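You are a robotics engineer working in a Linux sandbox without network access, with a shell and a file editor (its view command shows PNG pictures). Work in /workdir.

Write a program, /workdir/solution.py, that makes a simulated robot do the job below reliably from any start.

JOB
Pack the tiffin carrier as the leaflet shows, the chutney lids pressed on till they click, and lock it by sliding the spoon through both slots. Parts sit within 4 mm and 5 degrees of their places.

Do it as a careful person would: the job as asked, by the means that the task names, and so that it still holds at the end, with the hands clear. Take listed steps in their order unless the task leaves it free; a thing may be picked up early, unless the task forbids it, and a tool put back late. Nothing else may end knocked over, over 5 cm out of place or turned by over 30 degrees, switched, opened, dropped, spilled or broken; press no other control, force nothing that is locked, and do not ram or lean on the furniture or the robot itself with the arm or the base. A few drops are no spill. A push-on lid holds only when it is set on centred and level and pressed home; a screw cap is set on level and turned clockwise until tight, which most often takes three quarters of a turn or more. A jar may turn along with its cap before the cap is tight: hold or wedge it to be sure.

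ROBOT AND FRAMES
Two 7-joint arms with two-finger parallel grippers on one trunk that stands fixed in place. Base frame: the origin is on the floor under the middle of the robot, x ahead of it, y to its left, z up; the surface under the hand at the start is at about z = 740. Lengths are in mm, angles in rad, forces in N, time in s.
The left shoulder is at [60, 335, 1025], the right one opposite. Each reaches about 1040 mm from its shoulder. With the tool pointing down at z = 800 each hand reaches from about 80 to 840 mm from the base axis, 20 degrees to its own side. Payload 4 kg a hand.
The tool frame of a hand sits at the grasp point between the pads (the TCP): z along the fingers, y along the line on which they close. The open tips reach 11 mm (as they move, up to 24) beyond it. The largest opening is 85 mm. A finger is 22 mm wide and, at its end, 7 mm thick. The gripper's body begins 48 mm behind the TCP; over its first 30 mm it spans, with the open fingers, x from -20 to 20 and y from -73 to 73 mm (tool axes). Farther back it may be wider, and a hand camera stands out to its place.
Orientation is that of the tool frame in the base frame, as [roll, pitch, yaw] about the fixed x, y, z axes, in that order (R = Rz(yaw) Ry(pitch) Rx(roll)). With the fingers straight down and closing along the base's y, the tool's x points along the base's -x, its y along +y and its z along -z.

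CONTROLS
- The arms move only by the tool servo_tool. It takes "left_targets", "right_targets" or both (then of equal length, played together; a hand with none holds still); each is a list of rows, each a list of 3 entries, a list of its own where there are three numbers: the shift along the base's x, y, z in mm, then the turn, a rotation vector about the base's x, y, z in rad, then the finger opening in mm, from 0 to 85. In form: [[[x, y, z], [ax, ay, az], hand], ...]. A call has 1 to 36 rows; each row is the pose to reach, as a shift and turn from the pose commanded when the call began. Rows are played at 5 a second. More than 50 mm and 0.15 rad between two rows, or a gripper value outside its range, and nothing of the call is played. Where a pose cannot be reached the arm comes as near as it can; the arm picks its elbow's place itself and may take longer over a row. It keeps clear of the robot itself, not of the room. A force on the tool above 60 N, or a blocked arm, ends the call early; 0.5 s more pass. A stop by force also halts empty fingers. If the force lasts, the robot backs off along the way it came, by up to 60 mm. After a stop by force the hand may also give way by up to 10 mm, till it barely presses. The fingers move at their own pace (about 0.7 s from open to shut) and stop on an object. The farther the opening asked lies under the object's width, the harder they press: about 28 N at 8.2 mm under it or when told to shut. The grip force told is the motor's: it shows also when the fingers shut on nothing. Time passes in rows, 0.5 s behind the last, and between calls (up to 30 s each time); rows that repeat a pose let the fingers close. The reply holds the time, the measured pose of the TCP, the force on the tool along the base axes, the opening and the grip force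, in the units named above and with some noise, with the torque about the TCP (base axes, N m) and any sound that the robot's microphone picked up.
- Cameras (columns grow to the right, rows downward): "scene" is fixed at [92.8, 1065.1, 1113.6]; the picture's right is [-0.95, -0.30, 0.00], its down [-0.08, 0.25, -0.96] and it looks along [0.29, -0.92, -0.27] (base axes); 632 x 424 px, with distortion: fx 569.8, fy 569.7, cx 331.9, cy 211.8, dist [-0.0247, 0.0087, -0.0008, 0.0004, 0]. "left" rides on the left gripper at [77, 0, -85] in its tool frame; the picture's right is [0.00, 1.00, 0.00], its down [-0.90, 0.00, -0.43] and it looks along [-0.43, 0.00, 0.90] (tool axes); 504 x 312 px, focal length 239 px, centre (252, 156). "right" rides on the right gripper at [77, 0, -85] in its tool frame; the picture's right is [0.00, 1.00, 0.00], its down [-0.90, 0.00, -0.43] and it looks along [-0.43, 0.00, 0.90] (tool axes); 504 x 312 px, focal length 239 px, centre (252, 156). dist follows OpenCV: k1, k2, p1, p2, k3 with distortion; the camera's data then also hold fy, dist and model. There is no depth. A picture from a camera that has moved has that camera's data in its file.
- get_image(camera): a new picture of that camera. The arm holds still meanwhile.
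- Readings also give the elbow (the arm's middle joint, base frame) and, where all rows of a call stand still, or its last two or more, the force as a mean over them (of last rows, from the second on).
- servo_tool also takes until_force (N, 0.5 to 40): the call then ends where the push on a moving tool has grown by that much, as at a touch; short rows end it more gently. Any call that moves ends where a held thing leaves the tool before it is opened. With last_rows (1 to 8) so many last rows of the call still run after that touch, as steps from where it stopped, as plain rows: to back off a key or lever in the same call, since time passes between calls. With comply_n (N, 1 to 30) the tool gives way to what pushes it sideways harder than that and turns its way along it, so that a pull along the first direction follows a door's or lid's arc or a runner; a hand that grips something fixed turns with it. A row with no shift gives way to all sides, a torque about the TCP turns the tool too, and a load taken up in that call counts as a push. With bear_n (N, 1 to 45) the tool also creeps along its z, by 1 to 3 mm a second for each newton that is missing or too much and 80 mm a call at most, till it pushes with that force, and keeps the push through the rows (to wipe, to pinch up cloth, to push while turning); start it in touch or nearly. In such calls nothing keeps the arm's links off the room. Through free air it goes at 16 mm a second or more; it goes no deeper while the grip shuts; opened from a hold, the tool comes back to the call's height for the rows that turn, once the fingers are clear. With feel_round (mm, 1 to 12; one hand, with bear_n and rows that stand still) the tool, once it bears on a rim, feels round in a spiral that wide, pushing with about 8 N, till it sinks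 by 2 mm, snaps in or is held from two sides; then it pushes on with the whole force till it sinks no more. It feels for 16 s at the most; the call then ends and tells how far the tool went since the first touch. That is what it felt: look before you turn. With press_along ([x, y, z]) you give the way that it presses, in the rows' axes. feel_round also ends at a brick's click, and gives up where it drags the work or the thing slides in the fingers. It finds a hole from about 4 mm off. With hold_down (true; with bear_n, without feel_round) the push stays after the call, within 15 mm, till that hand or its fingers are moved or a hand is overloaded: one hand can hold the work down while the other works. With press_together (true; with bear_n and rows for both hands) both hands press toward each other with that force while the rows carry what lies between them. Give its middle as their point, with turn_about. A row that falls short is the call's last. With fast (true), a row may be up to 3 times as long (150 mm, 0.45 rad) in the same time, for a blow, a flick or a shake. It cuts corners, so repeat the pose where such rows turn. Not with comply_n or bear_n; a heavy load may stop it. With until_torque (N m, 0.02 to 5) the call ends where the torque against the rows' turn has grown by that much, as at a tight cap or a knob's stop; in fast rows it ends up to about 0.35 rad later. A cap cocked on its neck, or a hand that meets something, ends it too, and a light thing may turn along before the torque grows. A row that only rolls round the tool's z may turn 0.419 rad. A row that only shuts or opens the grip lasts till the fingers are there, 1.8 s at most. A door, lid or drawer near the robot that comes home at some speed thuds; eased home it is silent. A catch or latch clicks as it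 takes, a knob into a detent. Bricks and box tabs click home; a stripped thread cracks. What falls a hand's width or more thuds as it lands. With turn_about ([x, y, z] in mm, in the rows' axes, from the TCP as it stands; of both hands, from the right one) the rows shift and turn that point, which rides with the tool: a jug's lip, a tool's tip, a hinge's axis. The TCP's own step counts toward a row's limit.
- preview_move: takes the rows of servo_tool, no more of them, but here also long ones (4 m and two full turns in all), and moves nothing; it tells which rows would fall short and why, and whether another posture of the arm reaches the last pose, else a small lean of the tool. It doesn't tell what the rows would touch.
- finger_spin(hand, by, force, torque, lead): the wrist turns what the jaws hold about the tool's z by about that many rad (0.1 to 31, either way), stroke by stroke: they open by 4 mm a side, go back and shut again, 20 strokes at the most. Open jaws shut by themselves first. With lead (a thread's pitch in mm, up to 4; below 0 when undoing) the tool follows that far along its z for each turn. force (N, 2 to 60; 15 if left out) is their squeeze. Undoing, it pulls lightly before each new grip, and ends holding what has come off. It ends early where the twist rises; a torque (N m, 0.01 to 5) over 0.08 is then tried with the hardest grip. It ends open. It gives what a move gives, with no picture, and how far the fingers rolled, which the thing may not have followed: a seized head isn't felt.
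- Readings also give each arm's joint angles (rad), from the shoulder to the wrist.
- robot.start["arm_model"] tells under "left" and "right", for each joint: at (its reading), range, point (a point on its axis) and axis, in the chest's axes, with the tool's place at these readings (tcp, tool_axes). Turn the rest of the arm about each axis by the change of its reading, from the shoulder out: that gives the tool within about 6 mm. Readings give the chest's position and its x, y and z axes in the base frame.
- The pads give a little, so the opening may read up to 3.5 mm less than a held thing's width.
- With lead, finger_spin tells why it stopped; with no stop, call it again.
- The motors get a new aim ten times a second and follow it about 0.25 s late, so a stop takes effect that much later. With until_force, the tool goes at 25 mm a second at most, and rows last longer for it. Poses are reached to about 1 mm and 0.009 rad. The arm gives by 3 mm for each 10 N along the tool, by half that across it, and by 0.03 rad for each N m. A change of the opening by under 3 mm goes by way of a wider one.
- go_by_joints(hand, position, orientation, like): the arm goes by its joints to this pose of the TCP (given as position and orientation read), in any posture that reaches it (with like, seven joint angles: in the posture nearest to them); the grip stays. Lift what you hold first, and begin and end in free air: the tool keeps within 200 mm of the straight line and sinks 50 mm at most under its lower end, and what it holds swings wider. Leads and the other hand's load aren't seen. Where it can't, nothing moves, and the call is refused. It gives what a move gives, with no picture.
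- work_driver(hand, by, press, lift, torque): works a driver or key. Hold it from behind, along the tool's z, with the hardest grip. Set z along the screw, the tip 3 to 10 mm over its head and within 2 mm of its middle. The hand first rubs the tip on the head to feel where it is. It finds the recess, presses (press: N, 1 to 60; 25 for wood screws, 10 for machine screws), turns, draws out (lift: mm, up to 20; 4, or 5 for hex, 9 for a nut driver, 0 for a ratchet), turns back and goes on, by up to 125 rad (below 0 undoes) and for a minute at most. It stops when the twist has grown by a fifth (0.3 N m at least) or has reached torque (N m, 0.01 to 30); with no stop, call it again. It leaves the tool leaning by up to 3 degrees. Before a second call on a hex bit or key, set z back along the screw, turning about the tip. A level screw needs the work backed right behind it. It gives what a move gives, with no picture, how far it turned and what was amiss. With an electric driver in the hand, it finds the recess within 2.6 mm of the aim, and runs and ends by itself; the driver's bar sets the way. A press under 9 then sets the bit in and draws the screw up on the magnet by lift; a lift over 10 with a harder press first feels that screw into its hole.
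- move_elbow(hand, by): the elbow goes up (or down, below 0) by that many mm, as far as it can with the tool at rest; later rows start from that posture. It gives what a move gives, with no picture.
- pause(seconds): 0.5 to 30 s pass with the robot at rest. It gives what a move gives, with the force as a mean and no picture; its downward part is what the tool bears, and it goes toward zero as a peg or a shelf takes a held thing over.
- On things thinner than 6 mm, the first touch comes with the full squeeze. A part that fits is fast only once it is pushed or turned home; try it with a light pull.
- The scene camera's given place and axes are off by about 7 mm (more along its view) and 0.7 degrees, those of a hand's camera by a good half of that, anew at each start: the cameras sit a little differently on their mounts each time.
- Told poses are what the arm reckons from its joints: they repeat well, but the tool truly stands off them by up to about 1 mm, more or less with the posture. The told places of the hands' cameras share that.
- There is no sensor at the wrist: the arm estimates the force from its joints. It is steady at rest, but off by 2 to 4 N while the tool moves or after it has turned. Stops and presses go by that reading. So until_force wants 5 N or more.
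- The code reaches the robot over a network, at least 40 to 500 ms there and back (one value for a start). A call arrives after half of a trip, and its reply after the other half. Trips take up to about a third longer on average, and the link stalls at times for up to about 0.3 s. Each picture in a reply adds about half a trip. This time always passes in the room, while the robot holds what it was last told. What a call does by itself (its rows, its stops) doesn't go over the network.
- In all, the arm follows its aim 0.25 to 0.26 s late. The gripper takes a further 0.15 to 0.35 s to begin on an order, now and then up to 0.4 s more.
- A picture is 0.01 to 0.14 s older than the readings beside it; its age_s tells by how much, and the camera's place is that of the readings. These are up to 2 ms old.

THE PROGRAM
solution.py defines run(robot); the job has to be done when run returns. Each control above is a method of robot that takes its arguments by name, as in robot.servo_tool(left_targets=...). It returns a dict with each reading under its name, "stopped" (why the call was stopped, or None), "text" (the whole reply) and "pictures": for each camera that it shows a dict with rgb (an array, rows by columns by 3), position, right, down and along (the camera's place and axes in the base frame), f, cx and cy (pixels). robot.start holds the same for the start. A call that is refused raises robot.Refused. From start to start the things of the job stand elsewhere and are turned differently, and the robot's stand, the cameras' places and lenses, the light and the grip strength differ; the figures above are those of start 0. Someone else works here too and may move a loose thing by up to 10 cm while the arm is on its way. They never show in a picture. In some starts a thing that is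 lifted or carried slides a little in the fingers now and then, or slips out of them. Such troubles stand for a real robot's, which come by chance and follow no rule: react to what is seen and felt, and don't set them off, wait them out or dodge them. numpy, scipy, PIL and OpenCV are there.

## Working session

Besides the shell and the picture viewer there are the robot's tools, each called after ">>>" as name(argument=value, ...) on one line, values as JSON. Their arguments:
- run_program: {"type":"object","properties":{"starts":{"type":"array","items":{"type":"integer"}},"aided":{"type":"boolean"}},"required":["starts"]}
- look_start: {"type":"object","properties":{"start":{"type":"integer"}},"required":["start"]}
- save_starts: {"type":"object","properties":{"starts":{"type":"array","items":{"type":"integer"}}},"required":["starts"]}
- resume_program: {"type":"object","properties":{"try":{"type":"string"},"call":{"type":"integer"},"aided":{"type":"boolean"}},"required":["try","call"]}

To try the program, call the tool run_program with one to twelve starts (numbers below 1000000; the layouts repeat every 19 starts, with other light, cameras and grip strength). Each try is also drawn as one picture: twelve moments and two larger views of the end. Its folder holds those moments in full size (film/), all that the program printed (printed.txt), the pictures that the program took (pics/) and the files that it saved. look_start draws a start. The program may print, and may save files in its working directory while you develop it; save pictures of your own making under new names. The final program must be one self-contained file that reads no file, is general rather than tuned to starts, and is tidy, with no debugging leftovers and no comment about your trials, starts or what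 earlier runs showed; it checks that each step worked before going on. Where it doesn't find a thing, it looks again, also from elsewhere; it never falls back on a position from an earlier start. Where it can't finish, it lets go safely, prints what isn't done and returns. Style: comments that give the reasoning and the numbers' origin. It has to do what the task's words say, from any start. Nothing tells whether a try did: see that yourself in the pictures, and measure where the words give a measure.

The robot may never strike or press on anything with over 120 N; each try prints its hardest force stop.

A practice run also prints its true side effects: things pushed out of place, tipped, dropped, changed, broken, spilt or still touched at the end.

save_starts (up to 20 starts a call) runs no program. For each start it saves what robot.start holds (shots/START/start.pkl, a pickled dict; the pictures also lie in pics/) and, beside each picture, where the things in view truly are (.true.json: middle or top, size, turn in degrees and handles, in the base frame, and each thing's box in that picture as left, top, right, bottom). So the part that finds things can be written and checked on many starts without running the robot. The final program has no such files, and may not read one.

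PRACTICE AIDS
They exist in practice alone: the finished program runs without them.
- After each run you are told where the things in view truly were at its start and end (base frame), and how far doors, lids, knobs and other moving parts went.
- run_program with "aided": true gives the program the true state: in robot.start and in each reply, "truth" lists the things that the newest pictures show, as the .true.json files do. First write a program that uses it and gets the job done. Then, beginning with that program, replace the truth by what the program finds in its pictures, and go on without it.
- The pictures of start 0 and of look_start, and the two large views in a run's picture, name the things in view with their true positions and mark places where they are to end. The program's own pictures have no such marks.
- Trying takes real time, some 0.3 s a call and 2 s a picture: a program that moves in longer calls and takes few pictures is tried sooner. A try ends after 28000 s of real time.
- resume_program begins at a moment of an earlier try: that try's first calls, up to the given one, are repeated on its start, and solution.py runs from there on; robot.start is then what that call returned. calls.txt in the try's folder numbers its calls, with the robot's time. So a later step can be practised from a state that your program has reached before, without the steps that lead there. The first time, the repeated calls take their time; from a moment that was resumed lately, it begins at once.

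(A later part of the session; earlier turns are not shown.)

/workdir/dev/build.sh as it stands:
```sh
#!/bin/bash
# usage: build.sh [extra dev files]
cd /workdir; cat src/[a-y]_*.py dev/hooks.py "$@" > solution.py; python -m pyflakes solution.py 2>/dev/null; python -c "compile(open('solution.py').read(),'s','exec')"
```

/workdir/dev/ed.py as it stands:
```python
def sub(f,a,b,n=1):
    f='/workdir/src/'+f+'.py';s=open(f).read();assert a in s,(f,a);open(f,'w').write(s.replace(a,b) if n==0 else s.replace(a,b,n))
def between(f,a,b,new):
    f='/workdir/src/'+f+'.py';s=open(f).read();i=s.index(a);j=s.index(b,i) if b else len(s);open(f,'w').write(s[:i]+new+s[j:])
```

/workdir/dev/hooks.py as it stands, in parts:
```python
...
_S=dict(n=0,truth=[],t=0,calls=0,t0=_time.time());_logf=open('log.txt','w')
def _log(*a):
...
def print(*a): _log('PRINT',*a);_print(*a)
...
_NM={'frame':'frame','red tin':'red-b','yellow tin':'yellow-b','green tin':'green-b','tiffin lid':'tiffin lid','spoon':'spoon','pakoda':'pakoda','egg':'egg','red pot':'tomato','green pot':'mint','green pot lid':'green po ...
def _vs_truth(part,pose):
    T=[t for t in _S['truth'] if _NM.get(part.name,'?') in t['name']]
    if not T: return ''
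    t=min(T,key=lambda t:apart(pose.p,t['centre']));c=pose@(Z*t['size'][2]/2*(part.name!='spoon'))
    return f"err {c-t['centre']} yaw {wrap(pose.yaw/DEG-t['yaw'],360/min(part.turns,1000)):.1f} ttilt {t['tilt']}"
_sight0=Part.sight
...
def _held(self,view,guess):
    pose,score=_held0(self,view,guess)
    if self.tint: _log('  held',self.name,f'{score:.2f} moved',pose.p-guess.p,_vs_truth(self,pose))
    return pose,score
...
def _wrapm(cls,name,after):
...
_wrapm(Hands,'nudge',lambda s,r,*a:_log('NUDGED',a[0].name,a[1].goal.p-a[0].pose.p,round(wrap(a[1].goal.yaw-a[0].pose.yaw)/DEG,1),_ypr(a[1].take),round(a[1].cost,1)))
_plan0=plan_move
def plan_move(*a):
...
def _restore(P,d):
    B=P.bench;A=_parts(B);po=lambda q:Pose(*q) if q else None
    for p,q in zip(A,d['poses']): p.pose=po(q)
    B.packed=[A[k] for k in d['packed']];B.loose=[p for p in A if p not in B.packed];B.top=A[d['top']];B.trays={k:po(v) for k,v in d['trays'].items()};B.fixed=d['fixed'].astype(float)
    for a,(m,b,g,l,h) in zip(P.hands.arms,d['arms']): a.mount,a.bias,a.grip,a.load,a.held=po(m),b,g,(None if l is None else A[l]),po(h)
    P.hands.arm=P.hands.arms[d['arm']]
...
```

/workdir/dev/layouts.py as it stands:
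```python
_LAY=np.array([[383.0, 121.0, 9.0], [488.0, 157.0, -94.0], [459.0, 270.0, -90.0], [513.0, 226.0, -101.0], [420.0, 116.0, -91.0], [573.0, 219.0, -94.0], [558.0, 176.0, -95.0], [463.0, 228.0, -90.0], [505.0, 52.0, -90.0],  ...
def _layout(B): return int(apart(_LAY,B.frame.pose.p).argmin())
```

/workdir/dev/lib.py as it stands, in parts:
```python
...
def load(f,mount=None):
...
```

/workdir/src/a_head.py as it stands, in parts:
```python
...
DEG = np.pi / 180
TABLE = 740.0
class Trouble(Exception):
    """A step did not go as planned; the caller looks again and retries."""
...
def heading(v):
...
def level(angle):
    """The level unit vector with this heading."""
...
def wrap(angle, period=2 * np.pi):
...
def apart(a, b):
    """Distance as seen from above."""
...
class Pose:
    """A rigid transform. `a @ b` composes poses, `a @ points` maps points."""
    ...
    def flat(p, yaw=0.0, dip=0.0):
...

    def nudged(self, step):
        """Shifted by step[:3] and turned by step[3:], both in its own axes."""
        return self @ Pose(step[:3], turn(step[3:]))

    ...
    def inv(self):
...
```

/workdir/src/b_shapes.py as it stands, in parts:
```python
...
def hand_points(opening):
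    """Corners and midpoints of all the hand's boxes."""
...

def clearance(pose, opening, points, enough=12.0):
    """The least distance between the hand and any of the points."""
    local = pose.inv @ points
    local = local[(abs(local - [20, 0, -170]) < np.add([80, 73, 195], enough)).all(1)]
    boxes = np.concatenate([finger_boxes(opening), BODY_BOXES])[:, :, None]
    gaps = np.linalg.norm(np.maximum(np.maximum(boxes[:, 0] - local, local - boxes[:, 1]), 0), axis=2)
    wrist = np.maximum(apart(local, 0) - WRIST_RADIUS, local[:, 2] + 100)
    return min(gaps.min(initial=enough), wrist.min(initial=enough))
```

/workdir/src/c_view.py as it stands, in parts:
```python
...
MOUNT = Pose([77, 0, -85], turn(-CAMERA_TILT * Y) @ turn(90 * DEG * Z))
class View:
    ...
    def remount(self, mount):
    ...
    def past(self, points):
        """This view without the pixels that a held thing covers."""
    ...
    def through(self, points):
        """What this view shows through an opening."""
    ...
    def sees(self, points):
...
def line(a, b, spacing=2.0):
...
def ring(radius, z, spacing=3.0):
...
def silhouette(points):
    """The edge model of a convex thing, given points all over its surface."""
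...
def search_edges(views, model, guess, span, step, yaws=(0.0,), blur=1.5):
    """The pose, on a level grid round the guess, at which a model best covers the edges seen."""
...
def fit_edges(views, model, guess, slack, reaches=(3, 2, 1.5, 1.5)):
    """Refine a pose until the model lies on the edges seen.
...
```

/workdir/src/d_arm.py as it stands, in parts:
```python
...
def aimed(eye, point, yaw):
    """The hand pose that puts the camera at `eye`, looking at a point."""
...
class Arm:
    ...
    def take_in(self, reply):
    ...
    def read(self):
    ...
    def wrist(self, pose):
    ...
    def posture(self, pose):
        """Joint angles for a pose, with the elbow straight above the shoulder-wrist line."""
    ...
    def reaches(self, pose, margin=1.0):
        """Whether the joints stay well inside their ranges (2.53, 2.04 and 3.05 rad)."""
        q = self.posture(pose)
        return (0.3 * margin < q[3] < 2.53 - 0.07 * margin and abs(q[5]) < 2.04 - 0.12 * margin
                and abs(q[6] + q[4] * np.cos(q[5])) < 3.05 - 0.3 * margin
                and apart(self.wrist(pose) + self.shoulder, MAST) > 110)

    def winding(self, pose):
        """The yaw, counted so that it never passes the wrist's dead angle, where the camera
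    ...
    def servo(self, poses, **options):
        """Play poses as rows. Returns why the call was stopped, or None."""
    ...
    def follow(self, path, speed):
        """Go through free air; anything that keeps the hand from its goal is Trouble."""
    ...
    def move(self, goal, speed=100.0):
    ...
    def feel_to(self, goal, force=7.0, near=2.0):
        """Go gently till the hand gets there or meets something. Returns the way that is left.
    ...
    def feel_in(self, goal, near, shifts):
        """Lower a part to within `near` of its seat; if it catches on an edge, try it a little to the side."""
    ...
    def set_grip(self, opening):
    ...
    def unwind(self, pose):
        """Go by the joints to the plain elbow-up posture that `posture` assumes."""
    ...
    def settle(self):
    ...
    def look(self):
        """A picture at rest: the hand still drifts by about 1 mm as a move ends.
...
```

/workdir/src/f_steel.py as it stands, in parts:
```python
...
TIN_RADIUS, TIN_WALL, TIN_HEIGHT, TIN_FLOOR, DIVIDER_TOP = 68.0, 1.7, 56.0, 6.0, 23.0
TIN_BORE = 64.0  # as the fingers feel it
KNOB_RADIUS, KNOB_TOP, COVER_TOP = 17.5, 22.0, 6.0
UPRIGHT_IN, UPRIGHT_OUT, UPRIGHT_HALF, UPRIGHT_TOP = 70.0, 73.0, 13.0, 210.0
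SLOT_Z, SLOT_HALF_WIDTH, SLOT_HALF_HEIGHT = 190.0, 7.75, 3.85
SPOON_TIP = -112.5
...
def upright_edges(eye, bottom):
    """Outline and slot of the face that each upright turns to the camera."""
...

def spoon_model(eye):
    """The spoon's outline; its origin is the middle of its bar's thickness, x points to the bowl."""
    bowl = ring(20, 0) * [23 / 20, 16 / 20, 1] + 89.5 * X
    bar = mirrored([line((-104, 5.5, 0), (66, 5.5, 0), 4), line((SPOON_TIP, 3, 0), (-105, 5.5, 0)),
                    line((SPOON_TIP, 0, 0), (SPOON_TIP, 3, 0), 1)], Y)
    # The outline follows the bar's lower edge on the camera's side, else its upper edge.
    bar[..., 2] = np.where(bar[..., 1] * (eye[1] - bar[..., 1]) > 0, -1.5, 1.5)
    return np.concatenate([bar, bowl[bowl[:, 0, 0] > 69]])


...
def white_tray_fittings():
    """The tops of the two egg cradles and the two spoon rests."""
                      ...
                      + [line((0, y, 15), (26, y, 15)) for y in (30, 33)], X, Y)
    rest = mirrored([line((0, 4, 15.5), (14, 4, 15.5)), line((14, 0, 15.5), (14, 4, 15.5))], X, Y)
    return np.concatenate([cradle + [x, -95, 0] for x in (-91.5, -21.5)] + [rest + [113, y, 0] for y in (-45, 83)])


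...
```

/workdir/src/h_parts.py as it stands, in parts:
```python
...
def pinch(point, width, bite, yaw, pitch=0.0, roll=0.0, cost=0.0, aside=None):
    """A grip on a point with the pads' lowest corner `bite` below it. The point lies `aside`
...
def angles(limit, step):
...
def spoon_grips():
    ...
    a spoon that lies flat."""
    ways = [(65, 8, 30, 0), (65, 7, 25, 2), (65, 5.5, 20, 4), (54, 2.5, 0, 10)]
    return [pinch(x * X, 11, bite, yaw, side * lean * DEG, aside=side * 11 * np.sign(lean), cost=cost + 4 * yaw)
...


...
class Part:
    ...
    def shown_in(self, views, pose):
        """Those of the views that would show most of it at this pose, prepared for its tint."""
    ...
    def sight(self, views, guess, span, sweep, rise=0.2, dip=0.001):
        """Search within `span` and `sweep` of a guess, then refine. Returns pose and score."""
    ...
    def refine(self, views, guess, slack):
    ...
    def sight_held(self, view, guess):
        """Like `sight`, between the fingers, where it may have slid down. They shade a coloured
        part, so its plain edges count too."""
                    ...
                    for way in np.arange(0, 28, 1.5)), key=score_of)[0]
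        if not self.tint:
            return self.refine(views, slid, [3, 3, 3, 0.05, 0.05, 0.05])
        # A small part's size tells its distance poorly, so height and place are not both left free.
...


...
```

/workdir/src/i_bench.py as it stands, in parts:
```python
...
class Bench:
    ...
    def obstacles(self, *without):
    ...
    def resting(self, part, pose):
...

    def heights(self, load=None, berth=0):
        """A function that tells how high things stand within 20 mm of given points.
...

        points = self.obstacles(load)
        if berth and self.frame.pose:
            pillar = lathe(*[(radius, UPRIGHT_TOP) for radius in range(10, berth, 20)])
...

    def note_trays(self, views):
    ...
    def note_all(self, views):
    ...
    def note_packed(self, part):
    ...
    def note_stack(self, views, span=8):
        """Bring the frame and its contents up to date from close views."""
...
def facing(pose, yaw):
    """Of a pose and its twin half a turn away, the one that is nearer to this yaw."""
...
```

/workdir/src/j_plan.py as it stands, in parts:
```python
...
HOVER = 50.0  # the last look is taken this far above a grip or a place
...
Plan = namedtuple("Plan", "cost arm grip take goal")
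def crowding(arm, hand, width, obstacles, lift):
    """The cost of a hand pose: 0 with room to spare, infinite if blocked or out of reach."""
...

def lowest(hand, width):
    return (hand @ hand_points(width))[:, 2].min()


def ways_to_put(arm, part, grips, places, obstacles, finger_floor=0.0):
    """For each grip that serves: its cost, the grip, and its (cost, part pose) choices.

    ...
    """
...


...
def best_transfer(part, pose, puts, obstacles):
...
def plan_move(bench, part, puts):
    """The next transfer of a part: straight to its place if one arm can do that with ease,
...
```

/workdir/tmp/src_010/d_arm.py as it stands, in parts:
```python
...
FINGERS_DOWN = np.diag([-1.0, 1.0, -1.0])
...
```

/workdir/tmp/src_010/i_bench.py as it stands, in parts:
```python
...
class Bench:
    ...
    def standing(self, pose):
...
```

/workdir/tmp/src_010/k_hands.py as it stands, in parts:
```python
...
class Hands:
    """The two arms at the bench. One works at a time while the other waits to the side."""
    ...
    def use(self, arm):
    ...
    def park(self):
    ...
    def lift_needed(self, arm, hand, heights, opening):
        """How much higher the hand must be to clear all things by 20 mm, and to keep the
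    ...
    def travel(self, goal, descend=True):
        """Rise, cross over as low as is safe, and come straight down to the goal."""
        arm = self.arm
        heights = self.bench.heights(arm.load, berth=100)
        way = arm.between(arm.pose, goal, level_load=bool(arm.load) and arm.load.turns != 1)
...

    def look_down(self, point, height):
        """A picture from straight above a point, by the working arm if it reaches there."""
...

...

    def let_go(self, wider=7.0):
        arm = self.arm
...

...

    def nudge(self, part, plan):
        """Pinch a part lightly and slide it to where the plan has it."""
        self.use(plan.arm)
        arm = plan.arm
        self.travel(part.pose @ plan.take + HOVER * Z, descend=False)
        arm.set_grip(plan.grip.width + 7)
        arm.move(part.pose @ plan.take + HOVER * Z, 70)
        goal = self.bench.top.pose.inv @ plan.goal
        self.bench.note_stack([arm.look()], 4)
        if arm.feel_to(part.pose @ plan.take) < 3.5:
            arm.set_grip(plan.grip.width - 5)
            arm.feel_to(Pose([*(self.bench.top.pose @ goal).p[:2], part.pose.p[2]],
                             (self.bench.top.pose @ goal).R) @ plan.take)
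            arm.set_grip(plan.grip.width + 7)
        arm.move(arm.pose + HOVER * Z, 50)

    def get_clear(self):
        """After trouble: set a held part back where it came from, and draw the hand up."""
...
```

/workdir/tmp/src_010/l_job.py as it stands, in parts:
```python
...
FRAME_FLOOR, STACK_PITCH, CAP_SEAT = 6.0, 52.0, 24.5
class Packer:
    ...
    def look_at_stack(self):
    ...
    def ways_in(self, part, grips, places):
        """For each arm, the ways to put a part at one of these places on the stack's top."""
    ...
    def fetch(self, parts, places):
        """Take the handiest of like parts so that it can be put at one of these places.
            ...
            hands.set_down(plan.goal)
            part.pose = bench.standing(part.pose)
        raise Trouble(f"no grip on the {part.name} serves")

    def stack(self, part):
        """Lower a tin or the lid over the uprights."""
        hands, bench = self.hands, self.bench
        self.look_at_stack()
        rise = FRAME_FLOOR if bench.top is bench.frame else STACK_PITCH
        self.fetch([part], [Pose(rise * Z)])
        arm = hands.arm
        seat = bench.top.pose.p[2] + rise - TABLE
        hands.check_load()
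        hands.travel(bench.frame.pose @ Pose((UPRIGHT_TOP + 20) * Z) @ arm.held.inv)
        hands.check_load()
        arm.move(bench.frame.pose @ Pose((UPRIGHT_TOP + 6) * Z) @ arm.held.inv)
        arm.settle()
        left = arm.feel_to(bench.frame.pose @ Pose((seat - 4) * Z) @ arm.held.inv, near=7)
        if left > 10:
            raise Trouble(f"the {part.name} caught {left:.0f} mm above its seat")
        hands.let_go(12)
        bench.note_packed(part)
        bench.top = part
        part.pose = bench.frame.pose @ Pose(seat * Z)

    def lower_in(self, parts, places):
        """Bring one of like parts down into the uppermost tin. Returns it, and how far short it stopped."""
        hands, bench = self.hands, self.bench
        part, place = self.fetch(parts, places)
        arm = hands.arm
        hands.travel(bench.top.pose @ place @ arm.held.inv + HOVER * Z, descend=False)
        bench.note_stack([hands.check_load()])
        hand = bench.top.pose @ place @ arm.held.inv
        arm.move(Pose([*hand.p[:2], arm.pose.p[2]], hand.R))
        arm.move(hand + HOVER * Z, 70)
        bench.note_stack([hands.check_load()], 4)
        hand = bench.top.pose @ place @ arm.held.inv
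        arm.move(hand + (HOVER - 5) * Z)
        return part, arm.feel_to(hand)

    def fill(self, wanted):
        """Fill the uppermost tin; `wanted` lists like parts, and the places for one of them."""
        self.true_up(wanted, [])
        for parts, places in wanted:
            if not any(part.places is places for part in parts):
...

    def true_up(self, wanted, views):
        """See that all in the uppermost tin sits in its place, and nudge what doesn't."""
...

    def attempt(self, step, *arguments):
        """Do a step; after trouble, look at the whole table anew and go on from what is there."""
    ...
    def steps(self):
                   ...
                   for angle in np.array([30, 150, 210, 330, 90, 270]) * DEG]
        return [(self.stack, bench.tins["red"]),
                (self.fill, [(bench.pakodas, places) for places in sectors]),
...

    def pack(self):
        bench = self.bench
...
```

```bash
cd /workdir && cat > tmp/e.py <<'EOF'
exec(open('dev/ed.py').read())
sub('f_steel','line((0, 4, 15.5), (14, 4, 15.5)), line((14, 0, 15.5), (14, 4, 15.5))','line((0, 4, 14), (14, 4, 14)), line((14, 0, 14), (14, 4, 14))')
sub('h_parts','[(65, 8, 30, 0), (65, 7, 25, 2), (65, 5.5, 20, 4), (54, 2.5, 0, 10)]','[(67.5, 7.5, 30, 0), (67.5, 6.5, 25, 2), (67.5, 5.3, 20, 4), (54, 2.5, 0, 30)]')
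sub('f_steel','''def spoon_model(eye):''','''def closed_carrier_model(cover):
    """What shows from the side above the tins; `cover` is the lid's pose in the frame."""
    knob = silhouette(np.concatenate([ring(KNOB_RADIUS, z, 1.5)[:, 0] for z in (COVER_TOP + 2, KNOB_TOP)]))
    return lambda eye: np.concatenate([upright_edges(eye, 172), cover @ knob(cover.inv @ eye),
                                       cover @ ring(TIN_RADIUS, COVER_TOP, 8)])


def spoon_model(eye):''')
sub('k_hands','berth=100','berth=140')
between('k_hands','    def look_down','    def let_go','''    def viewpoint(self, arms, point, eyes, obstacles=None):
        """The handiest arm and hand pose to look at a point from one of these (cost, place) pairs."""
        heights = self.bench.heights(more=obstacles)
        choices = []
        for arm, (cost, eye), yaw in itertools.product(arms, eyes, angles(180, 15)[1:]):
            hand = aimed(eye, point, yaw)
            above = Pose([*hand.p[:2], max(hand.p[2], 1030)], hand.R)
            if arm.reaches(hand, 1.5) and arm.reaches(above, 1.5) and not self.lift_needed(arm, hand, heights, 85.0):
                choices.append((cost + abs(arm.winding(hand) - arm.winding(arm.pose)) + 4 * (arm is not self.arm)
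                                + abs(apart(arm.wrist(hand), 0) - 450) / 100 + 6 * hand.tilt, arm, hand))
        if not choices:
            raise Trouble("neither hand can look there")
        return min(choices, key=lambda choice: choice[0])[1:]

    def look_at(self, point, eyes):
        arm, hand = self.viewpoint(self.arms, point, eyes)
        self.use(arm)
        self.travel(hand + 30 * Z, descend=False)
        arm.grip = 85.0
        arm.move(hand)
        arm.set_grip(85)
        return arm.look()

    def look_down(self, point, height):
        """A picture from above a point, as nearly straight above as an arm gets."""
        shifts = [0 * Z] + [50 * level(angle) for angle in angles(180, 60)[1:]]
        return self.look_at(point, [(apart(shift, 0) / 25 + lift / 30, point + shift + (height + lift) * Z)
                                    for shift in shifts for lift in (0, 70, 150)])

    def inspect(self, part):
        """Look closely at a loose part; also from the side, if it may lie at a slope."""
        view = self.look_down(part.pose.p + part.top * Z, 200 + part.radius)
        guess = Pose.flat(part.pose.p, part.pose.yaw, np.mean(part.dips))
        pose, score = part.sight([view], guess, 10, np.pi if part.tint else 0.15)
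        if score >= part.least_score and len(part.dips) > 1:
            view = self.look_at(pose.p, [(abs(skew) * 10 + way / 30, pose.p + way * (level(pose.yaw + side + skew) + Z))
                                         for side in (-np.pi / 2, np.pi / 2) for skew in angles(40, 20) for way in (130, 200)])
            seen = part.sight([view], pose, 6, 0.0, dip=0.3)[0]
            dip = part.refine(part.shown_in([view], seen), Pose(seen.p, pose.R), [2, 2, 2, 0.001, 0.3, 0.001])[0].dip
            pose = Pose.flat(pose.p, pose.yaw, min(part.dips, key=lambda rest: abs(rest - dip)))
        if score < part.least_score:
            raise Trouble(f"the {part.name} is not where it was")
        part.pose = pose

    def take(self, part, plan):
        """Grip a part and lift it clear."""
        self.use(plan.arm)
        arm, width = plan.arm, plan.grip.width
        room = clearance(part.pose @ plan.take, width + 5, self.bench.obstacles(part))
        self.travel(part.pose @ plan.take + HOVER * Z, descend=False)
        arm.set_grip(width + 5 + np.clip(1.5 * (room - 2), 0, 12))
        arm.move(part.pose @ plan.take + HOVER * Z)
        pose, score = part.sight([arm.look()], part.pose, 6, 0.0)
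        if score < part.least_score:
            raise Trouble(f"the {part.name} is not where it was")
        part.pose = Pose.flat(pose.p, pose.yaw + wrap(part.pose.yaw - pose.yaw) / 2, part.pose.dip)
        part.failed_grips = part.failed_grips + [plan.grip]  # until the part is up
        if arm.feel_to(part.pose @ plan.take) > 3:
            raise Trouble(f"the fingers met something above the {part.name}")
        arm.set_grip(width - part.squeeze)
        if not arm.grip + 1.5 < arm.opening < width + 5:
            raise Trouble(f"the fingers did not close on the {part.name}")
        # The pads centre the part between them; in the other two directions the hand's miss remains.
        miss = (arm.pose.inv @ part.pose.p - plan.take.inv.p) * [1, 0, 1]
        arm.load, arm.held = part, plan.take.inv + miss
        arm.move(arm.pose + HOVER * Z, 60)
        part.failed_grips.pop()

    def check_load(self):
        """See how the part sits in the fingers now; it may have slid. Returns the view past it."""
        arm, part = self.arm, self.arm.load
        view = arm.look()
        pose, score = part.sight_held(view, view.tool @ arm.held)
        if score < 0.12:
            raise Trouble(f"the {part.name} has shifted in the fingers")
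        arm.held = view.tool.inv @ pose
        return view.past(pose @ part.surface)

    def look_past_load(self, hand):
        """See the stack from near this hand pose, from where the load hides little of it.
        The two arms' reckonings differ by up to 4 mm, so the one that carries has to look."""
        arm, top = self.arm, self.bench.top
        view = self.check_load()
        rim = top.pose @ ring(UPRIGHT_OUT, top.top * (top is not self.bench.frame))[:, 0]

        def shown(shift):
            view.camera = (hand + shift) @ arm.mount
            return arm.reaches(hand + shift) + view.sees(rim).mean() - apart(view.camera.p, top.pose.p) / 400

        self.travel(hand + max((x * X + y * Y for x in range(-180, 181, 20) for y in range(-180, 181, 20)), key=shown))
        self.bench.note_stack([self.check_load()])

''')
sub('i_bench','def heights(self, load=None, berth=0):','def heights(self, load=None, berth=0, more=None):')
sub('i_bench','''        points = self.obstacles(load)
''','''        points = self.obstacles(load) if more is None else np.concatenate([self.obstacles(load), more])
''')
sub('l_job','part.pose = bench.standing(part.pose)','part.pose = bench.resting(part, part.pose)')
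between('l_job','    def stack(self','    def true_up','''    def stack(self, part):
        """Lower a tin or the lid over the uprights."""
        hands, bench = self.hands, self.bench
        rise = FRAME_FLOOR if bench.top is bench.frame else STACK_PITCH
        self.fetch([part], [Pose(rise * Z)])
        arm = hands.arm

        def hand_at(height):
            return bench.frame.pose @ Pose(height * Z) @ arm.held.inv

        seat = bench.top.pose.p[2] + rise - TABLE
        hands.look_past_load(hand_at(UPRIGHT_TOP + 30))
        arm.move(hand_at(UPRIGHT_TOP + 30))
        hands.check_load()
        arm.move(hand_at(UPRIGHT_TOP + 6))
        arm.settle()
        shifts = [bench.frame.pose.R @ (x * X) for x in (1.5, -1.5, 3, -3)]
        # Caught on an upright's top it would tip in the fingers before that is felt, so look once more.
        arm.feel_in(hand_at(UPRIGHT_TOP - 12), 2, shifts)
        hands.check_load()
        arm.feel_in(hand_at(seat - 4), 9, shifts)
        hands.check_load()
        if abs((arm.pose @ arm.held).p[2] - TABLE - seat) > 4.5:
            raise Trouble(f"the {part.name} is not down on its seat")
        hands.let_go(12)
        bench.note_packed(part)
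        bench.top = part
        part.pose = bench.frame.pose @ Pose(seat * Z)
        self.look_at_stack()

    def lower_in(self, parts, places):
        """Bring one of like parts down to one of these places in the uppermost tin, and return it."""
        hands, bench = self.hands, self.bench
        part, place = self.fetch(parts, places)
        arm = hands.arm

        def hand_there():
            hand = bench.top.pose @ Pose([*place.p[:2], places[0].p[2]], place.R) @ arm.held.inv
            return hand + max(0, bench.top.pose.p[2] + bench.top.finger_floor - lowest(hand, arm.opening)) * Z

        hands.travel(hand_there() + HOVER * Z, descend=False)
        bench.note_stack([hands.check_load()])
        arm.move(Pose([*hand_there().p[:2], arm.pose.p[2]], hand_there().R))
        arm.move(hand_there() + HOVER * Z, 70)
        bench.note_stack([hands.check_load()], 4)
        arm.move(hand_there() + (HOVER - 5) * Z)
        arm.feel_in(hand_there(), 4, [2.5 * level(angle) for angle in angles(180, 90)[1:]])
        return part

    def fill(self, parts, places):
        """Put one of like parts into the uppermost tin."""
        part = self.lower_in(parts, places)
        self.hands.let_go()
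        self.bench.note_packed(part)
        part.places = places

''')
between('l_job','    def true_up','    def attempt','''    def true_up(self):
        """See that all in the uppermost tin sits in its place, and nudge what doesn't."""
        hands, bench = self.hands, self.bench
        parts = [part for part in bench.packed[bench.packed.index(bench.top):] if part.places]
        for tries in range(4):
            view = self.look_at_stack().through(bench.top.pose @ ring(TIN_BORE, TIN_HEIGHT)[:, 0])
            errors = {}
            for part in parts:
                guess = Pose.flat([*part.pose.p[:2], (bench.top.pose @ part.places[0]).p[2]], part.pose.yaw)
                pose, score = part.sight([view], guess, 14, 0.3)
                if score < 0.3:
                    raise Trouble(f"a {part.name} is not in its place")
                part.pose = pose
                misses = [(bench.top.pose @ place).inv @ pose for place in part.places]
                errors[part] = min(max(apart(miss.p, 0) / 2.8, abs(miss.yaw) / (5 * DEG) * (part is bench.packed[-1] and part.turns == 1)) for miss in misses)
            part = max(errors, key=errors.get, default=None)
            if not part or errors[part] < 1 or tries == 3:
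                return
            plan = best_transfer(part, part.pose, self.ways_in(part, part.nudges, part.places), bench.obstacles(part))
            if plan.cost == np.inf:
                print("no nudge")
                return
            hands.nudge(part, plan)
            part.pose = plan.goal

    def close_pot(self, colour):
        """Set a pot's lid on and press, harder step by step, till it is heard to snap."""
        hands, bench = self.hands, self.bench
        cap, pot = bench.caps[colour], bench.pots[colour]
        for arm in hands.arms:
            arm.sounds = ""
        self.lower_in([cap], [Pose(bench.top.pose.inv @ pot.pose.p + CAP_SEAT * Z)])
        arm = hands.arm
        for force in (10, 18, 26):
            arm.servo([arm.pose] * 10, bear_n=force)
            snapped = "snap" in arm.sounds or "click" in arm.sounds
            if snapped:
                break
        arm.servo([arm.pose] * 10, bear_n=3)
        if not snapped:
            raise Trouble(f"the {cap.name} did not click")
        hands.let_go()
        bench.note_packed(cap)

    def lock(self):
        """One hand slides the spoon through the slots while the other watches from the side."""
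        hands, bench = self.hands, self.bench
        self.fetch([bench.spoon], [spoon_at(UPRIGHT_OUT + 25) + (TABLE - bench.top.pose.p[2]) * Z])
        arm = hands.arm
        hands.look_past_load(bench.frame.pose @ spoon_at(-UPRIGHT_OUT) @ arm.held.inv + 70 * Z)
        hands.travel(bench.frame.pose @ spoon_at(UPRIGHT_OUT + 25) @ arm.held.inv)
        threader = Threader(hands)
        try:
            threader.post_watch()
            threader.thread()
        finally:
            threader.dismiss_watch()

''')
between('l_job','        return [(self.stack, bench.tins["red"])','    def pack','''        nests = [[Pose.flat((x, 0, TIN_FLOOR - bench.eggs[0].bottom), np.pi / 2)] for x in (-25, 25)]
        fillings = {"red": [(bench.pakodas, places) for places in sectors],
                    "yellow": [(bench.eggs, places) for places in nests],
                    "green": [([pot], [Pose((x, 0, TIN_FLOOR))]) for x, pot in zip((-32, 32), bench.pots.values())]}
        steps = []
        for colour, filling in fillings.items():
            steps.append((self.stack, bench.tins[colour]))
            for parts, places in filling:
                steps += [(self.fill, parts, places), (self.true_up,)]
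        return steps + [(self.close_pot, "green"), (self.close_pot, "red"), (self.stack, bench.cover), (self.lock,)]

''')
open('src/k_threader.py','w').write('''# ---------------------------------------------------------------- threading the spoon

TIP_HOME = -92.5  # where the leaflet shows the spoon's tip, along the frame's x
BOWL_X, BOWL_WIDTH = 89.5, 32.0


def spoon_at(tip):
    """The spoon's pose in the frame, on the slots' axis with its tip at this x."""
    return Pose((tip - SPOON_TIP, 0, SLOT_Z))


class Threader:
    """The slots leave the spoon's bar 2.3 mm to each side, and a miss tips the carrier before
    it is felt. So the holding hand's camera sets the spoon straight from above, and the other
    hand's camera sets its height from the side and sees whether the carrier stays put."""

    def __init__(self, hands):
        self.hands, self.bench, self.arm = hands, hands.bench, hands.arm
        self.watcher = next(arm for arm in hands.arms if arm is not hands.arm)
        self.frame = self.seen = self.bench.frame.pose
        self.carrier = closed_carrier_model(self.frame.inv @ self.bench.cover.pose)

    def hand_at(self, tip):
        return self.frame @ spoon_at(tip) @ self.arm.held.inv

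    def post_watch(self):
        swept = np.concatenate([self.hand_at(tip) @ hand_points(40.0) for tip in range(-90, 100, 20)])
        point = self.frame @ (20, 0, SLOT_Z)
        eyes = [(abs(abs(bearing) - 115) / 8 + abs(rise - 80) / 15 + way / 15,
                 point + way * level(self.frame.yaw + bearing * DEG) + rise * Z)
                for bearing in (*range(-145, -70, 10), *range(75, 150, 10)) for way in (210, 240) for rise in (80, 115)]
        hand = self.hands.viewpoint([self.watcher], point, eyes, swept)[1]
        self.watcher.set_grip(85)
        self.watcher.unwind(hand + 90 * Z)
        self.watcher.follow([self.watcher.pose, hand], 100)

    def dismiss_watch(self):
        if apart(self.watcher.pose.p, self.watcher.home.p) > 10:
            self.watcher.follow([self.watcher.pose, self.watcher.pose + 90 * Z], 100)
            self.watcher.unwind(self.watcher.home)

    def watch(self, span=2):
        """Measure how the spoon sits in the hand. Returns how far the slots have moved along
        the spoon's way since the last look."""
        arm, spoon = self.arm, self.bench.spoon
        view = self.watcher.look()
        before = self.seen
        guess = search_edges([view], self.carrier, before, 10, 1.0)[0]
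        self.seen = fit_edges([view], self.carrier, guess, [3, 3, 3, 0.002, 0.002, 0.002])
        view.camera = self.frame @ self.seen.inv @ view.camera
        arm.settle()
        guess = arm.pose @ arm.held
        grip = guess.inv @ arm.pose.p * X
        droops = [guess @ Pose.flat(grip - slid * Z, 0, -droop * DEG) @ Pose(-grip)
                  for slid in np.arange(-2, span + 0.1) for droop in np.arange(-1, span - 0.9, 0.4)]
        guess = max((search_edges([view], spoon_model, pose, 0, 1.0, blur=1.0) for pose in droops), key=score_of)[0]
        pose, score = spoon.refine([view], guess, [1, 0.01, 3, 0.001, 0.03, 0.0001])
        if score < spoon.least_score:
            raise Trouble("the spoon can't be made out from the side")
        arm.held = arm.pose.inv @ pose
        return (before.inv @ (self.seen @ (SLOT_Z * Z)))[0]

    def enter(self, face):
        """Bring the tip through the slot whose face stands at this x."""
        arm = self.arm
        for y, z in ((0, 0), (0, 1.8), (0, -1.8), (2.5, 0), (-2.5, 0), (0, 3.5), (0, -3.5)):
            arm.feel_to(self.hand_at(face + 6))
            self.watch()
            shift = self.frame.R @ (0, y, z)
            arm.move(self.hand_at(face + 4) + shift, 20)
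            left = arm.feel_to(self.hand_at(face - 7) + shift)
            if self.watch() > -2.5 and left < 2:
                return
        raise Trouble("the spoon's tip does not find the slot")

    def thread(self):
        hands, arm = self.hands, self.arm
        try:
            self.watch(10)
            hands.check_load()
            self.enter(UPRIGHT_OUT)
            self.enter(-UPRIGHT_IN)
            # As far as the pads allow, 3 mm short of the upright.
            pads = arm.held.inv @ hand_points(arm.opening)
            arm.feel_to(self.hand_at(UPRIGHT_OUT + 3 + SPOON_TIP - pads[pads[:, 2] < 25, 0].min()))
        except Trouble:
            if arm.opening > arm.grip + 1:
                arm.feel_to(self.hand_at(UPRIGHT_OUT + 25))
            raise
        self.bench.spoon.pose = arm.pose @ arm.held
        self.bench.note_packed(arm.load)
        arm.load = None
        arm.set_grip(BOWL_WIDTH + 12)
        arm.move(arm.pose + self.frame.R @ (30 * X) + HOVER * Z, 60)


''')
sub('l_job','''    def attempt(''','''    def push_home(self):
        """Take the spoon by its bowl and slide it the rest of the way."""
        hands, bench = self.hands, self.bench
        spoon = bench.spoon
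        for _ in range(4):
            view = hands.look_down(bench.frame.pose @ (20, 0, UPRIGHT_TOP), 200)
            bench.note_stack([view])
            guess = Pose(((bench.frame.pose.inv @ spoon.pose.p)[0], 0, SLOT_Z - SLOT_HALF_HEIGHT + 1.5))
            spoon.pose, score = spoon.sight([view], bench.frame.pose @ guess, 8, 0.0)
            way = TIP_HOME - (bench.frame.pose.inv @ spoon.pose @ (SPOON_TIP * X))[0]
            if score < spoon.least_score:
                raise Trouble("the spoon is not to be seen in the slots")
            if abs(way) < 1.5:
                return
            choices = [(arm, bench.frame.pose @ guess @ pinch(BOWL_X * X, BOWL_WIDTH, 10, yaw).hand)
                       for arm in hands.arms for yaw in (0, np.pi)]
            arm, hand = min(choices, key=lambda choice: (not choice[0].reaches(choice[1]), choice[0] is not hands.arm))
            hands.use(arm)
            hands.travel(hand + HOVER * Z)
            arm.set_grip(BOWL_WIDTH + 14)
            arm.feel_to(hand)
            arm.set_grip(BOWL_WIDTH - 5)
            arm.feel_to(arm.pose + bench.frame.pose.R @ (way * X))
            arm.set_grip(BOWL_WIDTH + 14)
            arm.move(arm.pose + HOVER * Z, 60)
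        raise Trouble("the spoon does not go home")

    def attempt(''')
sub('l_job','(self.lock,)]','(self.lock,), (self.push_home,)]')
sub('h_parts','''        if not self.tint:
            return self.refine(views, slid''','''        if self.model is spoon_model:  # too thin for its size to tell its height
            return self.refine(views, guess, [0.05, 0.5, 0.05, 1e-4, 1e-4, 0.02])
        if not self.tint:
            return self.refine(views, slid''')
EOF
python tmp/e.py; cat > dev/t13.py <<'EOF'
exec(open('/workdir/dev/lib.py').read())
class FR:
    start={f'{s}_{k}':v for s in('left','right') for k,v in dict(orientation=[3.14,0,0],position=[0,0,0],grip_width=85,wrist_force=[0,0,0]).items()}
for s in('left','right'): FR.start[s+'_joint angles']=[0]*7
def parts_of(B): return [B.frame,*B.tins.values(),B.cover,B.spoon,*B.pakodas,*B.eggs,*B.pots.values(),*B.caps.values()]
NM={'frame':'frame','red tin':'red-b','yellow tin':'yellow-b','green tin':'green-b','tiffin lid':'tiffin lid','spoon':'spoon','pakoda':'pakoda','egg':'egg','red pot':'tomato','green pot':'mint'}
def packer(s):
    P=Packer(FR);B=P.bench;f=f'tmp/bench{s}b.pkl'
    if not os.path.exists(f):
        run=sorted(glob.glob(f'runs/0*_start{s}'))[-1];V=[load(g) for g in sorted(glob.glob(run+'/v*.pkl'))[:15]];st=V[-1].d['state']
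        V=[v for v in V if 'overview' in v.name]
        for v in V: v.remount(Pose(*st['arms'][v.side=='right'][0]))
        B.fixed=st['fixed'][st['fixed'][:,2]>760].astype(float);t0=time.time();B.note_trays(V);B.note_all(V)
        T=[t for v in V for t in v.d['truth'] or []];o=[]
        for p in parts_of(B):
            if p.pose is None: o.append(p.name+' MISSING')
            elif p.name in NM and T:
                t=min([t for t in T if NM[p.name] in t['name']],key=lambda t:apart(p.pose.p,t['centre']))
                o.append(f"{p.name[:3]} {apart(p.pose.p,t['centre']):.0f}/{wrap(p.pose.yaw/DEG-t['yaw'],360/min(p.turns,999)):.0f}")
                if p.name=='egg': p.pose=Pose.flat(p.pose.p,t['yaw']*DEG,t['tilt']*DEG)
        print(s,', '.join(o),round(time.time()-t0))
        pickle.dump(dict(parts=[(p.pose.p,p.pose.R) if p.pose else None for p in parts_of(B)],fixed=B.fixed,trays={k:(v.p,v.R) for k,v in B.trays.items()}),open(f,'wb'))
    d=pickle.load(open(f,'rb'))
    for p,q in zip(parts_of(B),d['parts']): p.pose=Pose(*q) if q else None
    B.fixed=d['fixed'];B.trays={k:Pose(*v) for k,v in d['trays'].items()}
    for a in P.hands.arms: a.pose=a.home
    B.frame.pose = facing(B.frame.pose, heading(P.hands.right.shoulder - B.frame.pose.p))
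    return P
def ypr(h):
    return (Rotation.from_matrix(h.R@FINGERS_DOWN.T).as_euler('ZYX')*[1,-1,1]/DEG).round().astype(int)
if __name__=='__main__':
  only=os.environ.get('ONLY','')
  for s in map(int,sys.argv[1:]):
    P=packer(s);B=P.bench;H=P.hands
    for step,*arg in P.steps():
        if step==P.stack: parts,places=arg,[Pose((FRAME_FLOOR if B.top is B.frame else STACK_PITCH)*Z)]
        elif step==P.fill: parts,places=arg
        elif step==P.close_pot: parts,places=[B.caps[arg[0]]],[Pose(B.top.pose.inv@B.pots[arg[0]].pose.p+CAP_SEAT*Z)]
        elif step==P.lock: parts,places=[B.spoon],[spoon_at(98)+(TABLE-B.top.pose.p[2])*Z]
        else: continue
        t0=time.time();parts=[p for p in parts if p in B.loose];part=parts[0]
        if not only or part.name in only:
            puts=P.ways_in(parts[0],parts[0].grips,places)
            part=min(parts,key=lambda part:best_transfer(part,part.pose,puts,B.obstacles(part)).cost)
            for it in range(3):
                try: plan,direct=plan_move(B,part,puts)
                except Trouble as e: print(s,e,round(time.time()-t0,1));break
                O=B.obstacles(part)
                if plan.cost>4 or not direct: print(s,part.name,plan.arm.side,'' if direct else 'RELAY',round(plan.cost,1),ypr(plan.take),'drop %.1f'%(plan.goal.p[2]-(B.top.pose@places[0]).p[2]),'clear %.1f %.1f'%tuple(clearance(p@plan.take,plan.grip.width+5,O) for p in (part.pose,plan.goal)),'dip',round(part.pose.dip/DEG),'%.1fs'%(time.time()-t0))
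                part.pose=plan.goal
                if direct: break
            if part is B.spoon:
                H.arm=a=plan.arm;a.held=plan.take.inv;T=Threader(H);w=T.watcher
                w.set_grip=w.unwind=lambda *a:0
                w.follow=lambda path,sp:print('  watch',(B.frame.pose.inv@path[1]@MOUNT).p.round(),ypr(path[1]),w.posture(path[1]),'holder',a.posture(T.hand_at(98)),a.reaches(T.hand_at(-85)))
                T.post_watch()
        part.pose=B.top.pose@places[0];B.note_packed(part)
        if part.turns==1 and part.tint and (not only or part.name in only):
            plan=best_transfer(part,part.pose,P.ways_in(part,part.nudges,places),B.obstacles(part))
            print('   nudge',round(plan.cost,1),plan.take and ypr(plan.take))
        if step==P.stack: B.top=part
EOF
ONLY=egg,spoon python dev/t13.py 0 1 3 24 31 35
```

```text
0 fra 0/1, red 1/-0, yel 3/-0, gre 2/-0, tif 2/-0, spo 1/-0, pak 1/3, pak 1/-1, pak 1/0, pak 1/-3, pak 2/-5, pak 1/-5, egg 2/9, egg 3/-168, gre 0/-0, red 1/-0 19
0 egg right  10.3 [-110    0   -5] drop 5.9 clear 12.0 4.9 dip 20 2.3s
   nudge 8.5 [-110    0   -5]
0 egg right  11.2 [-110   24    0] drop 3.0 clear 12.0 3.5 dip 20 2.8s
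   nudge 8.5 [110   0   5]
0 no way to grip and place the spoon 0.0
  watch [-69. 190. 305.] [119  36   5] [ 0.45  0.58  0.    1.34  0.62  1.41 -1.32] holder [ 1.24  0.06  0.    2.15 -0.11  0.95  2.9 ] False
1 fra 1/-0, red 2/-0, yel 3/-0, gre 2/-0, tif 2/0, spo 0/0, pak 1/-3, pak 1/-2, pak 1/-4, pak 0/-1, pak 1/-4, pak 1/-6, egg 1/-1, egg 1/-7, gre 1/0, red 1/-0 20
1 egg left  10.6 [-70   0   5] drop 5.9 clear 12.0 4.9 dip 2 1.9s
   nudge 8.5 [-70   0   5]
1 egg right  11.2 [110   0   5] drop 5.9 clear 12.0 4.9 dip 20 3.2s
   nudge 8.5 [110   0   5]
1 spoon right  8.2 [  0 -25   0] drop 0.0 clear 3.8 12.0 dip 0 0.0s
  watch [-100. -172.  270.] [-28  43 -12] [-0.09 -0.04  0.    2.4   1.22  0.61 -1.49] holder [0.21 0.37 0.   1.83 0.55 0.88 1.63] True
3 fra 0/-0, red 1/0, yel 2/-0, gre 1/-0, tif 1/-0, spo 2/0, pak 1/1, pak 1/-1, pak 0/-7, pak 1/2, pak 1/-1, pak 1/2, egg 2/0, egg 1/0, gre 1/0, red 1/-0 16
3 egg left  11.2 [-110  -24    0] drop 3.0 clear 12.0 3.5 dip 20 1.6s
   nudge 8.5 [-70   0   5]
3 egg left  14.1 [-110   24    0] drop 3.0 clear 4.8 3.5 dip 1 2.0s
   nudge 8.5 [110   0   5]
3 spoon right  8.7 [  0 -30   0] drop 0.0 clear 3.1 12.0 dip 0 0.0s
  watch [ -69. -190.  270.] [-29  43  -8] [-0.32 -0.01  0.    2.36  1.16  0.69 -1.37] holder [0.36 0.37 0.   1.89 0.71 0.72 1.52] True
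24 fra 2/-0, red 2/0, yel 3/0, gre 2/-0, tif 1/-0, spo 2/0, pak 0/2, pak 1/1, pak 1/5, pak 0/-0, pak 2/5, pak 0/-3, egg 2/-8, egg 1/-0, gre 1/-0, red 2/-0 15
24 egg left  10.5 [-110    0   -5] drop 5.9 clear 12.0 4.9 dip 20 1.5s
   nudge 8.5 [-70   0   5]
24 egg right RELAY 0.5 [-100   -8    0] drop -60.0 clear 12.0 12.0 dip 20 3.3s
24 egg left  10.5 [110   0   5] drop 5.9 clear 12.0 4.9 dip 0 3.3s
   nudge 8.5 [110   0   5]
24 spoon right  13.3 [  0 -20   0] drop 0.0 clear 2.4 12.0 dip 0 0.0s
  watch [ -69. -190.  270.] [-30  44   1] [-0.05  0.04  0.    2.31  1.29  0.38 -1.43] holder [0.34 0.58 0.   1.43 0.38 1.01 1.34] TrueTraceback (most recent call last):
  File "/workdir/dev/t13.py", line 34, in <module>
    P=packer(s);B=P.bench;H=P.hands
  File "/workdir/dev/t13.py", line 10, in packer
    run=sorted(glob.glob(f'runs/0*_start{s}'))[-1];V=[load(g) for g in sorted(glob.glob(run+'/v*.pkl'))[:15]];st=V[-1].d['state']
                                                                                                                 ~~~~~~~^^^^^^^^^
KeyError: 'state'
```

```bash
cd /workdir && cat > tmp/e.py <<'EOF'
exec(open('dev/ed.py').read())
sub('h_parts','[(67.5, 7.5, 30, 0), (67.5, 6.5, 25, 2), (67.5, 5.3, 20, 4), (54, 2.5, 0, 30)]','[(67.5, 7.5, 30, 0), (67.5, 6.5, 25, 5), (67.5, 5.3, 20, 10), (67.5, 4.3, 15, 20), (54, 2.5, 0, 40)]')
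sub('d_arm','MAST) > 110','MAST) > 105')
sub('i_bench','    def heights(','''    def over_dividers(self, hand, opening):
        """A hand pose, raised so far that the fingers clear the dividers of the uppermost tin."""
        return hand + max(0, self.top.pose.p[2] + self.top.finger_floor - lowest(hand, opening)) * Z

    def heights(''')
between('j_plan','def lowest','def ways_to_put','')
sub('b_shapes','def clearance(','''def lowest(hand, opening):
    return (hand @ hand_points(opening))[:, 2].min()


def clearance(''')
sub('l_job','return hand + max(0, bench.top.pose.p[2] + bench.top.finger_floor - lowest(hand, arm.opening)) * Z','return bench.over_dividers(hand, arm.opening)')
between('k_hands','    def nudge','    def get_clear','''    def nudge(self, part, plan):
        """Pinch a part in the uppermost tin lightly and slide it to where the plan has it."""
        self.use(plan.arm)
        arm, bench, width = plan.arm, self.bench, plan.grip.width
        place = bench.top.pose.inv @ Pose([*plan.goal.p[:2], part.pose.p[2]], plan.goal.R)
        self.travel(part.pose @ plan.take + HOVER * Z, descend=False)
        arm.set_grip(width + 7)
        arm.move(part.pose @ plan.take + HOVER * Z, 70)
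        bench.note_stack([arm.look()], 4)
        if arm.feel_to(bench.over_dividers(part.pose @ plan.take, width)) < 3.5:
            arm.set_grip(width - 6)
            part.pose = bench.top.pose @ place
            arm.feel_to(bench.over_dividers(part.pose @ plan.take, width))
            arm.set_grip(width + 7)
        arm.move(arm.pose + HOVER * Z, 50)

''')
s=open('dev/hooks.py').read()
s=s.replace("c=pose@(Z*t['size'][2]/2*(part.name!='spoon'))","c=pose@(Z*t['size'][2]/2*(part.name not in('spoon','egg')))")
s=s.replace("ttilt {t['tilt']}\"","ttilt {t['tilt']} dip {pose.dip/DEG:.1f}\"")
s=s.replace("    if self.tint: _log('  held'","    _log('  held'")
s=s.replace("    B.packed=[A[k]","    for p,q in zip(A,d['places']): p.places=q and [Pose(*x) for x in q]\n    B.packed=[A[k]")
s=s.replace("_plan0=plan_move","""_wrapm(Hands,'inspect',lambda s,r,*a:_log('INSPECTED',a[0].name,_vs_truth(a[0],a[0].pose)))
def _watched(s,r,*a):
    p=s.arm.pose@s.arm.held;T={t['name']:(t['centre'],t['yaw'],t['tilt']) for t in _S['truth'] if 'spoon' in t['name'] or 'frame' in t['name']}
    _log('WATCH moved',round(r,1),'seen',(s.frame.inv@s.seen)@(190*Z),'tip',(s.frame.inv@p)@(SPOON_TIP*X),'dip',round(p.dip/DEG,2),'held',s.arm.held.inv.p,round(s.arm.held.inv.dip/DEG,2),*T.values())
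_wrapm(Threader,'watch',_watched)
_plan0=plan_move""")
open('dev/hooks.py','w').write(s)
EOF
python tmp/e.py; cat > dev/x3.py <<'EOF'
def _tp(part):
    T=[t for t in _S['truth'] if _NM.get(part.name,'?') in t['name']]
    t=min(T,key=lambda t:apart(part.pose.p,t['centre']));return Pose.flat(np.array(t['centre'])-12*Z,t['yaw']*DEG),t['tilt']
def _d(a,b):
    m=a.inv@b;return f"({m.p[0]:.1f},{m.p[1]:.1f},{m.p[2]:.1f} {m.yaw/DEG:.0f}d)"
def _drops(P):
    H,B=P.hands,P.bench;rng=np.random.default_rng(1)
    def ease(p):
        return min((max(crowding(a,p.pose@pinch(7*Z,30,4.5,y+dy,pt).hand,45.,B.obstacles(p),70) for pt in(-.37,.37) for dy in(-.5,.5))+abs(apart(p.pose.p,a.shoulder)-430)/100,y,k) for k,a in enumerate(H.arms) for y in(0,np.pi))
    part=min(B.pakodas,key=ease);H.inspect(part);_,side,k=ease(part);arm=H.arms[k];H.use(arm);yaw0=part.pose.yaw
    for c,pitch in [(7,0),(10,0),(12,0),(14,0),(6,21),(8.5,21),(11,21),(6,-21),(8.5,-21),(11,-21)]*2:
        if _S['t']>850: break
        try:
            part.failed_grips=[];aside=6*np.sign(pitch);e=c+5*abs(np.sin(pitch*DEG));w=30*np.sqrt(1-(e/24.5)**2)
            g=pinch((c+3)*Z,w,3,side,pitch*DEG,aside=aside)
            H.take(part,Plan(0,arm,g,g.hand,None));t0,_=_tp(part);w0=arm.opening;f0=arm.reply[arm.side+'_gripper_force']
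            arm.take_in(P.robot.pause(seconds=6));arm.move(part.pose@g.hand+(18-c)*Z,60);arm.look();t1,tilt=_tp(part);w1=arm.opening
            H.let_go();v=arm.look();t2,tilt2=_tp(part)
            _log('DROP',c,pitch,'w',round(w,1),w0,w1,f0,'held',_d(t0+(18-c)*Z,t1),tilt,'land',_d(t1+(c-18)*Z,t2),tilt2)
            part.pose=part.sight([v],t2,4,0)[0];part.pose=Pose(part.pose.p,t2.R)
            if c in(7,10,12,8.5):
                off=np.array([rng.uniform(-4,4),rng.uniform(-4,4),0]);dy=-np.sign(wrap(t2.yaw-yaw0)+1e-3)*rng.uniform(3,10)*DEG;sq=rng.choice([6,10])
                g=pinch(21*Z,19,3,side,pitch*DEG,aside=8*np.sign(pitch));arm.set_grip(26);arm.feel_to(part.pose@g.hand);arm.set_grip(19-sq);w1=arm.opening;F=arm.force[2]
                arm.feel_to(part.pose@Pose.flat(off,dy)@g.hand);arm.set_grip(34);arm.move(arm.pose+45*Z);v=arm.look();t3,_=_tp(part)
                _log('NUDGE',pitch,sq,w1,F,'want',_d(Pose(),Pose.flat(off,dy)),'got',_d(t2,t3));part.pose=t3
        except Trouble as e:
            _log('DROP',c,pitch,e);arm.load=None;arm.set_grip(50);arm.move(arm.pose+50*Z);arm.look();part.pose,tilt=_tp(part)
            if tilt>10: break
    H.park()
_steps0=Packer.steps
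def _steps(self):
    S=_steps0(self);B=self.bench;k=_layout(B);_log('LAYOUT',k)
    if k in (3,6,7,9): return [(_drops,self)]
    out=[]
    for a,b in zip(S,S[1:]+[0]):
        if a[0] in (self.stack,self.lock,self.push_home): out.append(a)
        if a[0]==self.fill and a[1] is B.eggs and k in (1,2,5,8): out+=[a,b]
    return out
Packer.steps=_steps
_clear0=Hands.get_clear
def _clear(self):
    if _S['t']>900: raise RuntimeError('time')
    _clear0(self)
Hands.get_clear=_clear
EOF
dev/build.sh dev/layouts.py dev/x3.py; ONLY=spoon python dev/t13.py 0 4 27 29
```

```text
0 spoon right  25.9 [  0 -15   0] drop 0.0 clear 3.5 12.0 dip 0 0.0s
  watch [ -69. -190.  270.] [-87  41 -19] [-0.16  0.45  0.    1.76  0.63  1.47 -1.1 ] holder [ 1.63  0.33  0.    1.82 -0.31  0.98 -1.64] True
4 fra 2/-0, red 2/0, yel 3/0, gre 2/0, tif 2/0, spo 1/0, pak 1/4, pak 1/1, pak 1/1, pak 2/-1, pak 1/4, pak 1/-3, egg 1/10, egg 0/-4, gre 0/-0, red 1/0 19
4 spoon right  15.4 [  0 -20   0] drop 0.0 clear 3.9 12.0 dip 0 0.0s
  watch [-100.  172.  270.] [-169   40   23] [ 0.04  0.78  0.    1.13  0.56  1.79 -0.35] holder [0.2  0.26 0.   1.96 0.44 0.89 1.62] True
27 fra 1/-0, red 1/-0, yel 3/0, gre 2/0, tif 2/0, spo 2/0, pak 1/-1, pak 1/1, pak 0/1, pak 1/1, pak 0/-1, pak 1/0, egg 2/1, egg 1/1, gre 1/-0, red 0/0 17
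27 spoon right  9.4 [  0 -30   0] drop 0.0 clear 2.8 12.0 dip 0 0.0s
  watch [-128.  148.  270.] [-153   42   18] [ 0.09  0.91  0.    0.86  0.66  1.79 -0.68] holder [-0.1   0.47  0.    1.73  0.6   1.08  1.99] True
29 fra 0/-1, red 2/0, yel 3/-0, gre 3/0, tif 2/-0, spo 2/0, pak 2/-5, pak 1/5, pak 0/4, pak 0/1, pak 3/-11, pak 0/2, egg 1/-12, egg 0/-6, gre 1/-0, red 1/-0 21
29 spoon right  18.0 [  0 -25   0] drop 0.0 clear 1.9 12.0 dip 0 0.0s
  watch [-100.  172.  270.] [-154   38   30] [-0.28  0.77  0.    1.17  0.63  1.73 -0.28] holder [0.3  0.78 0.   1.1  0.45 1.31 1.75] True
```

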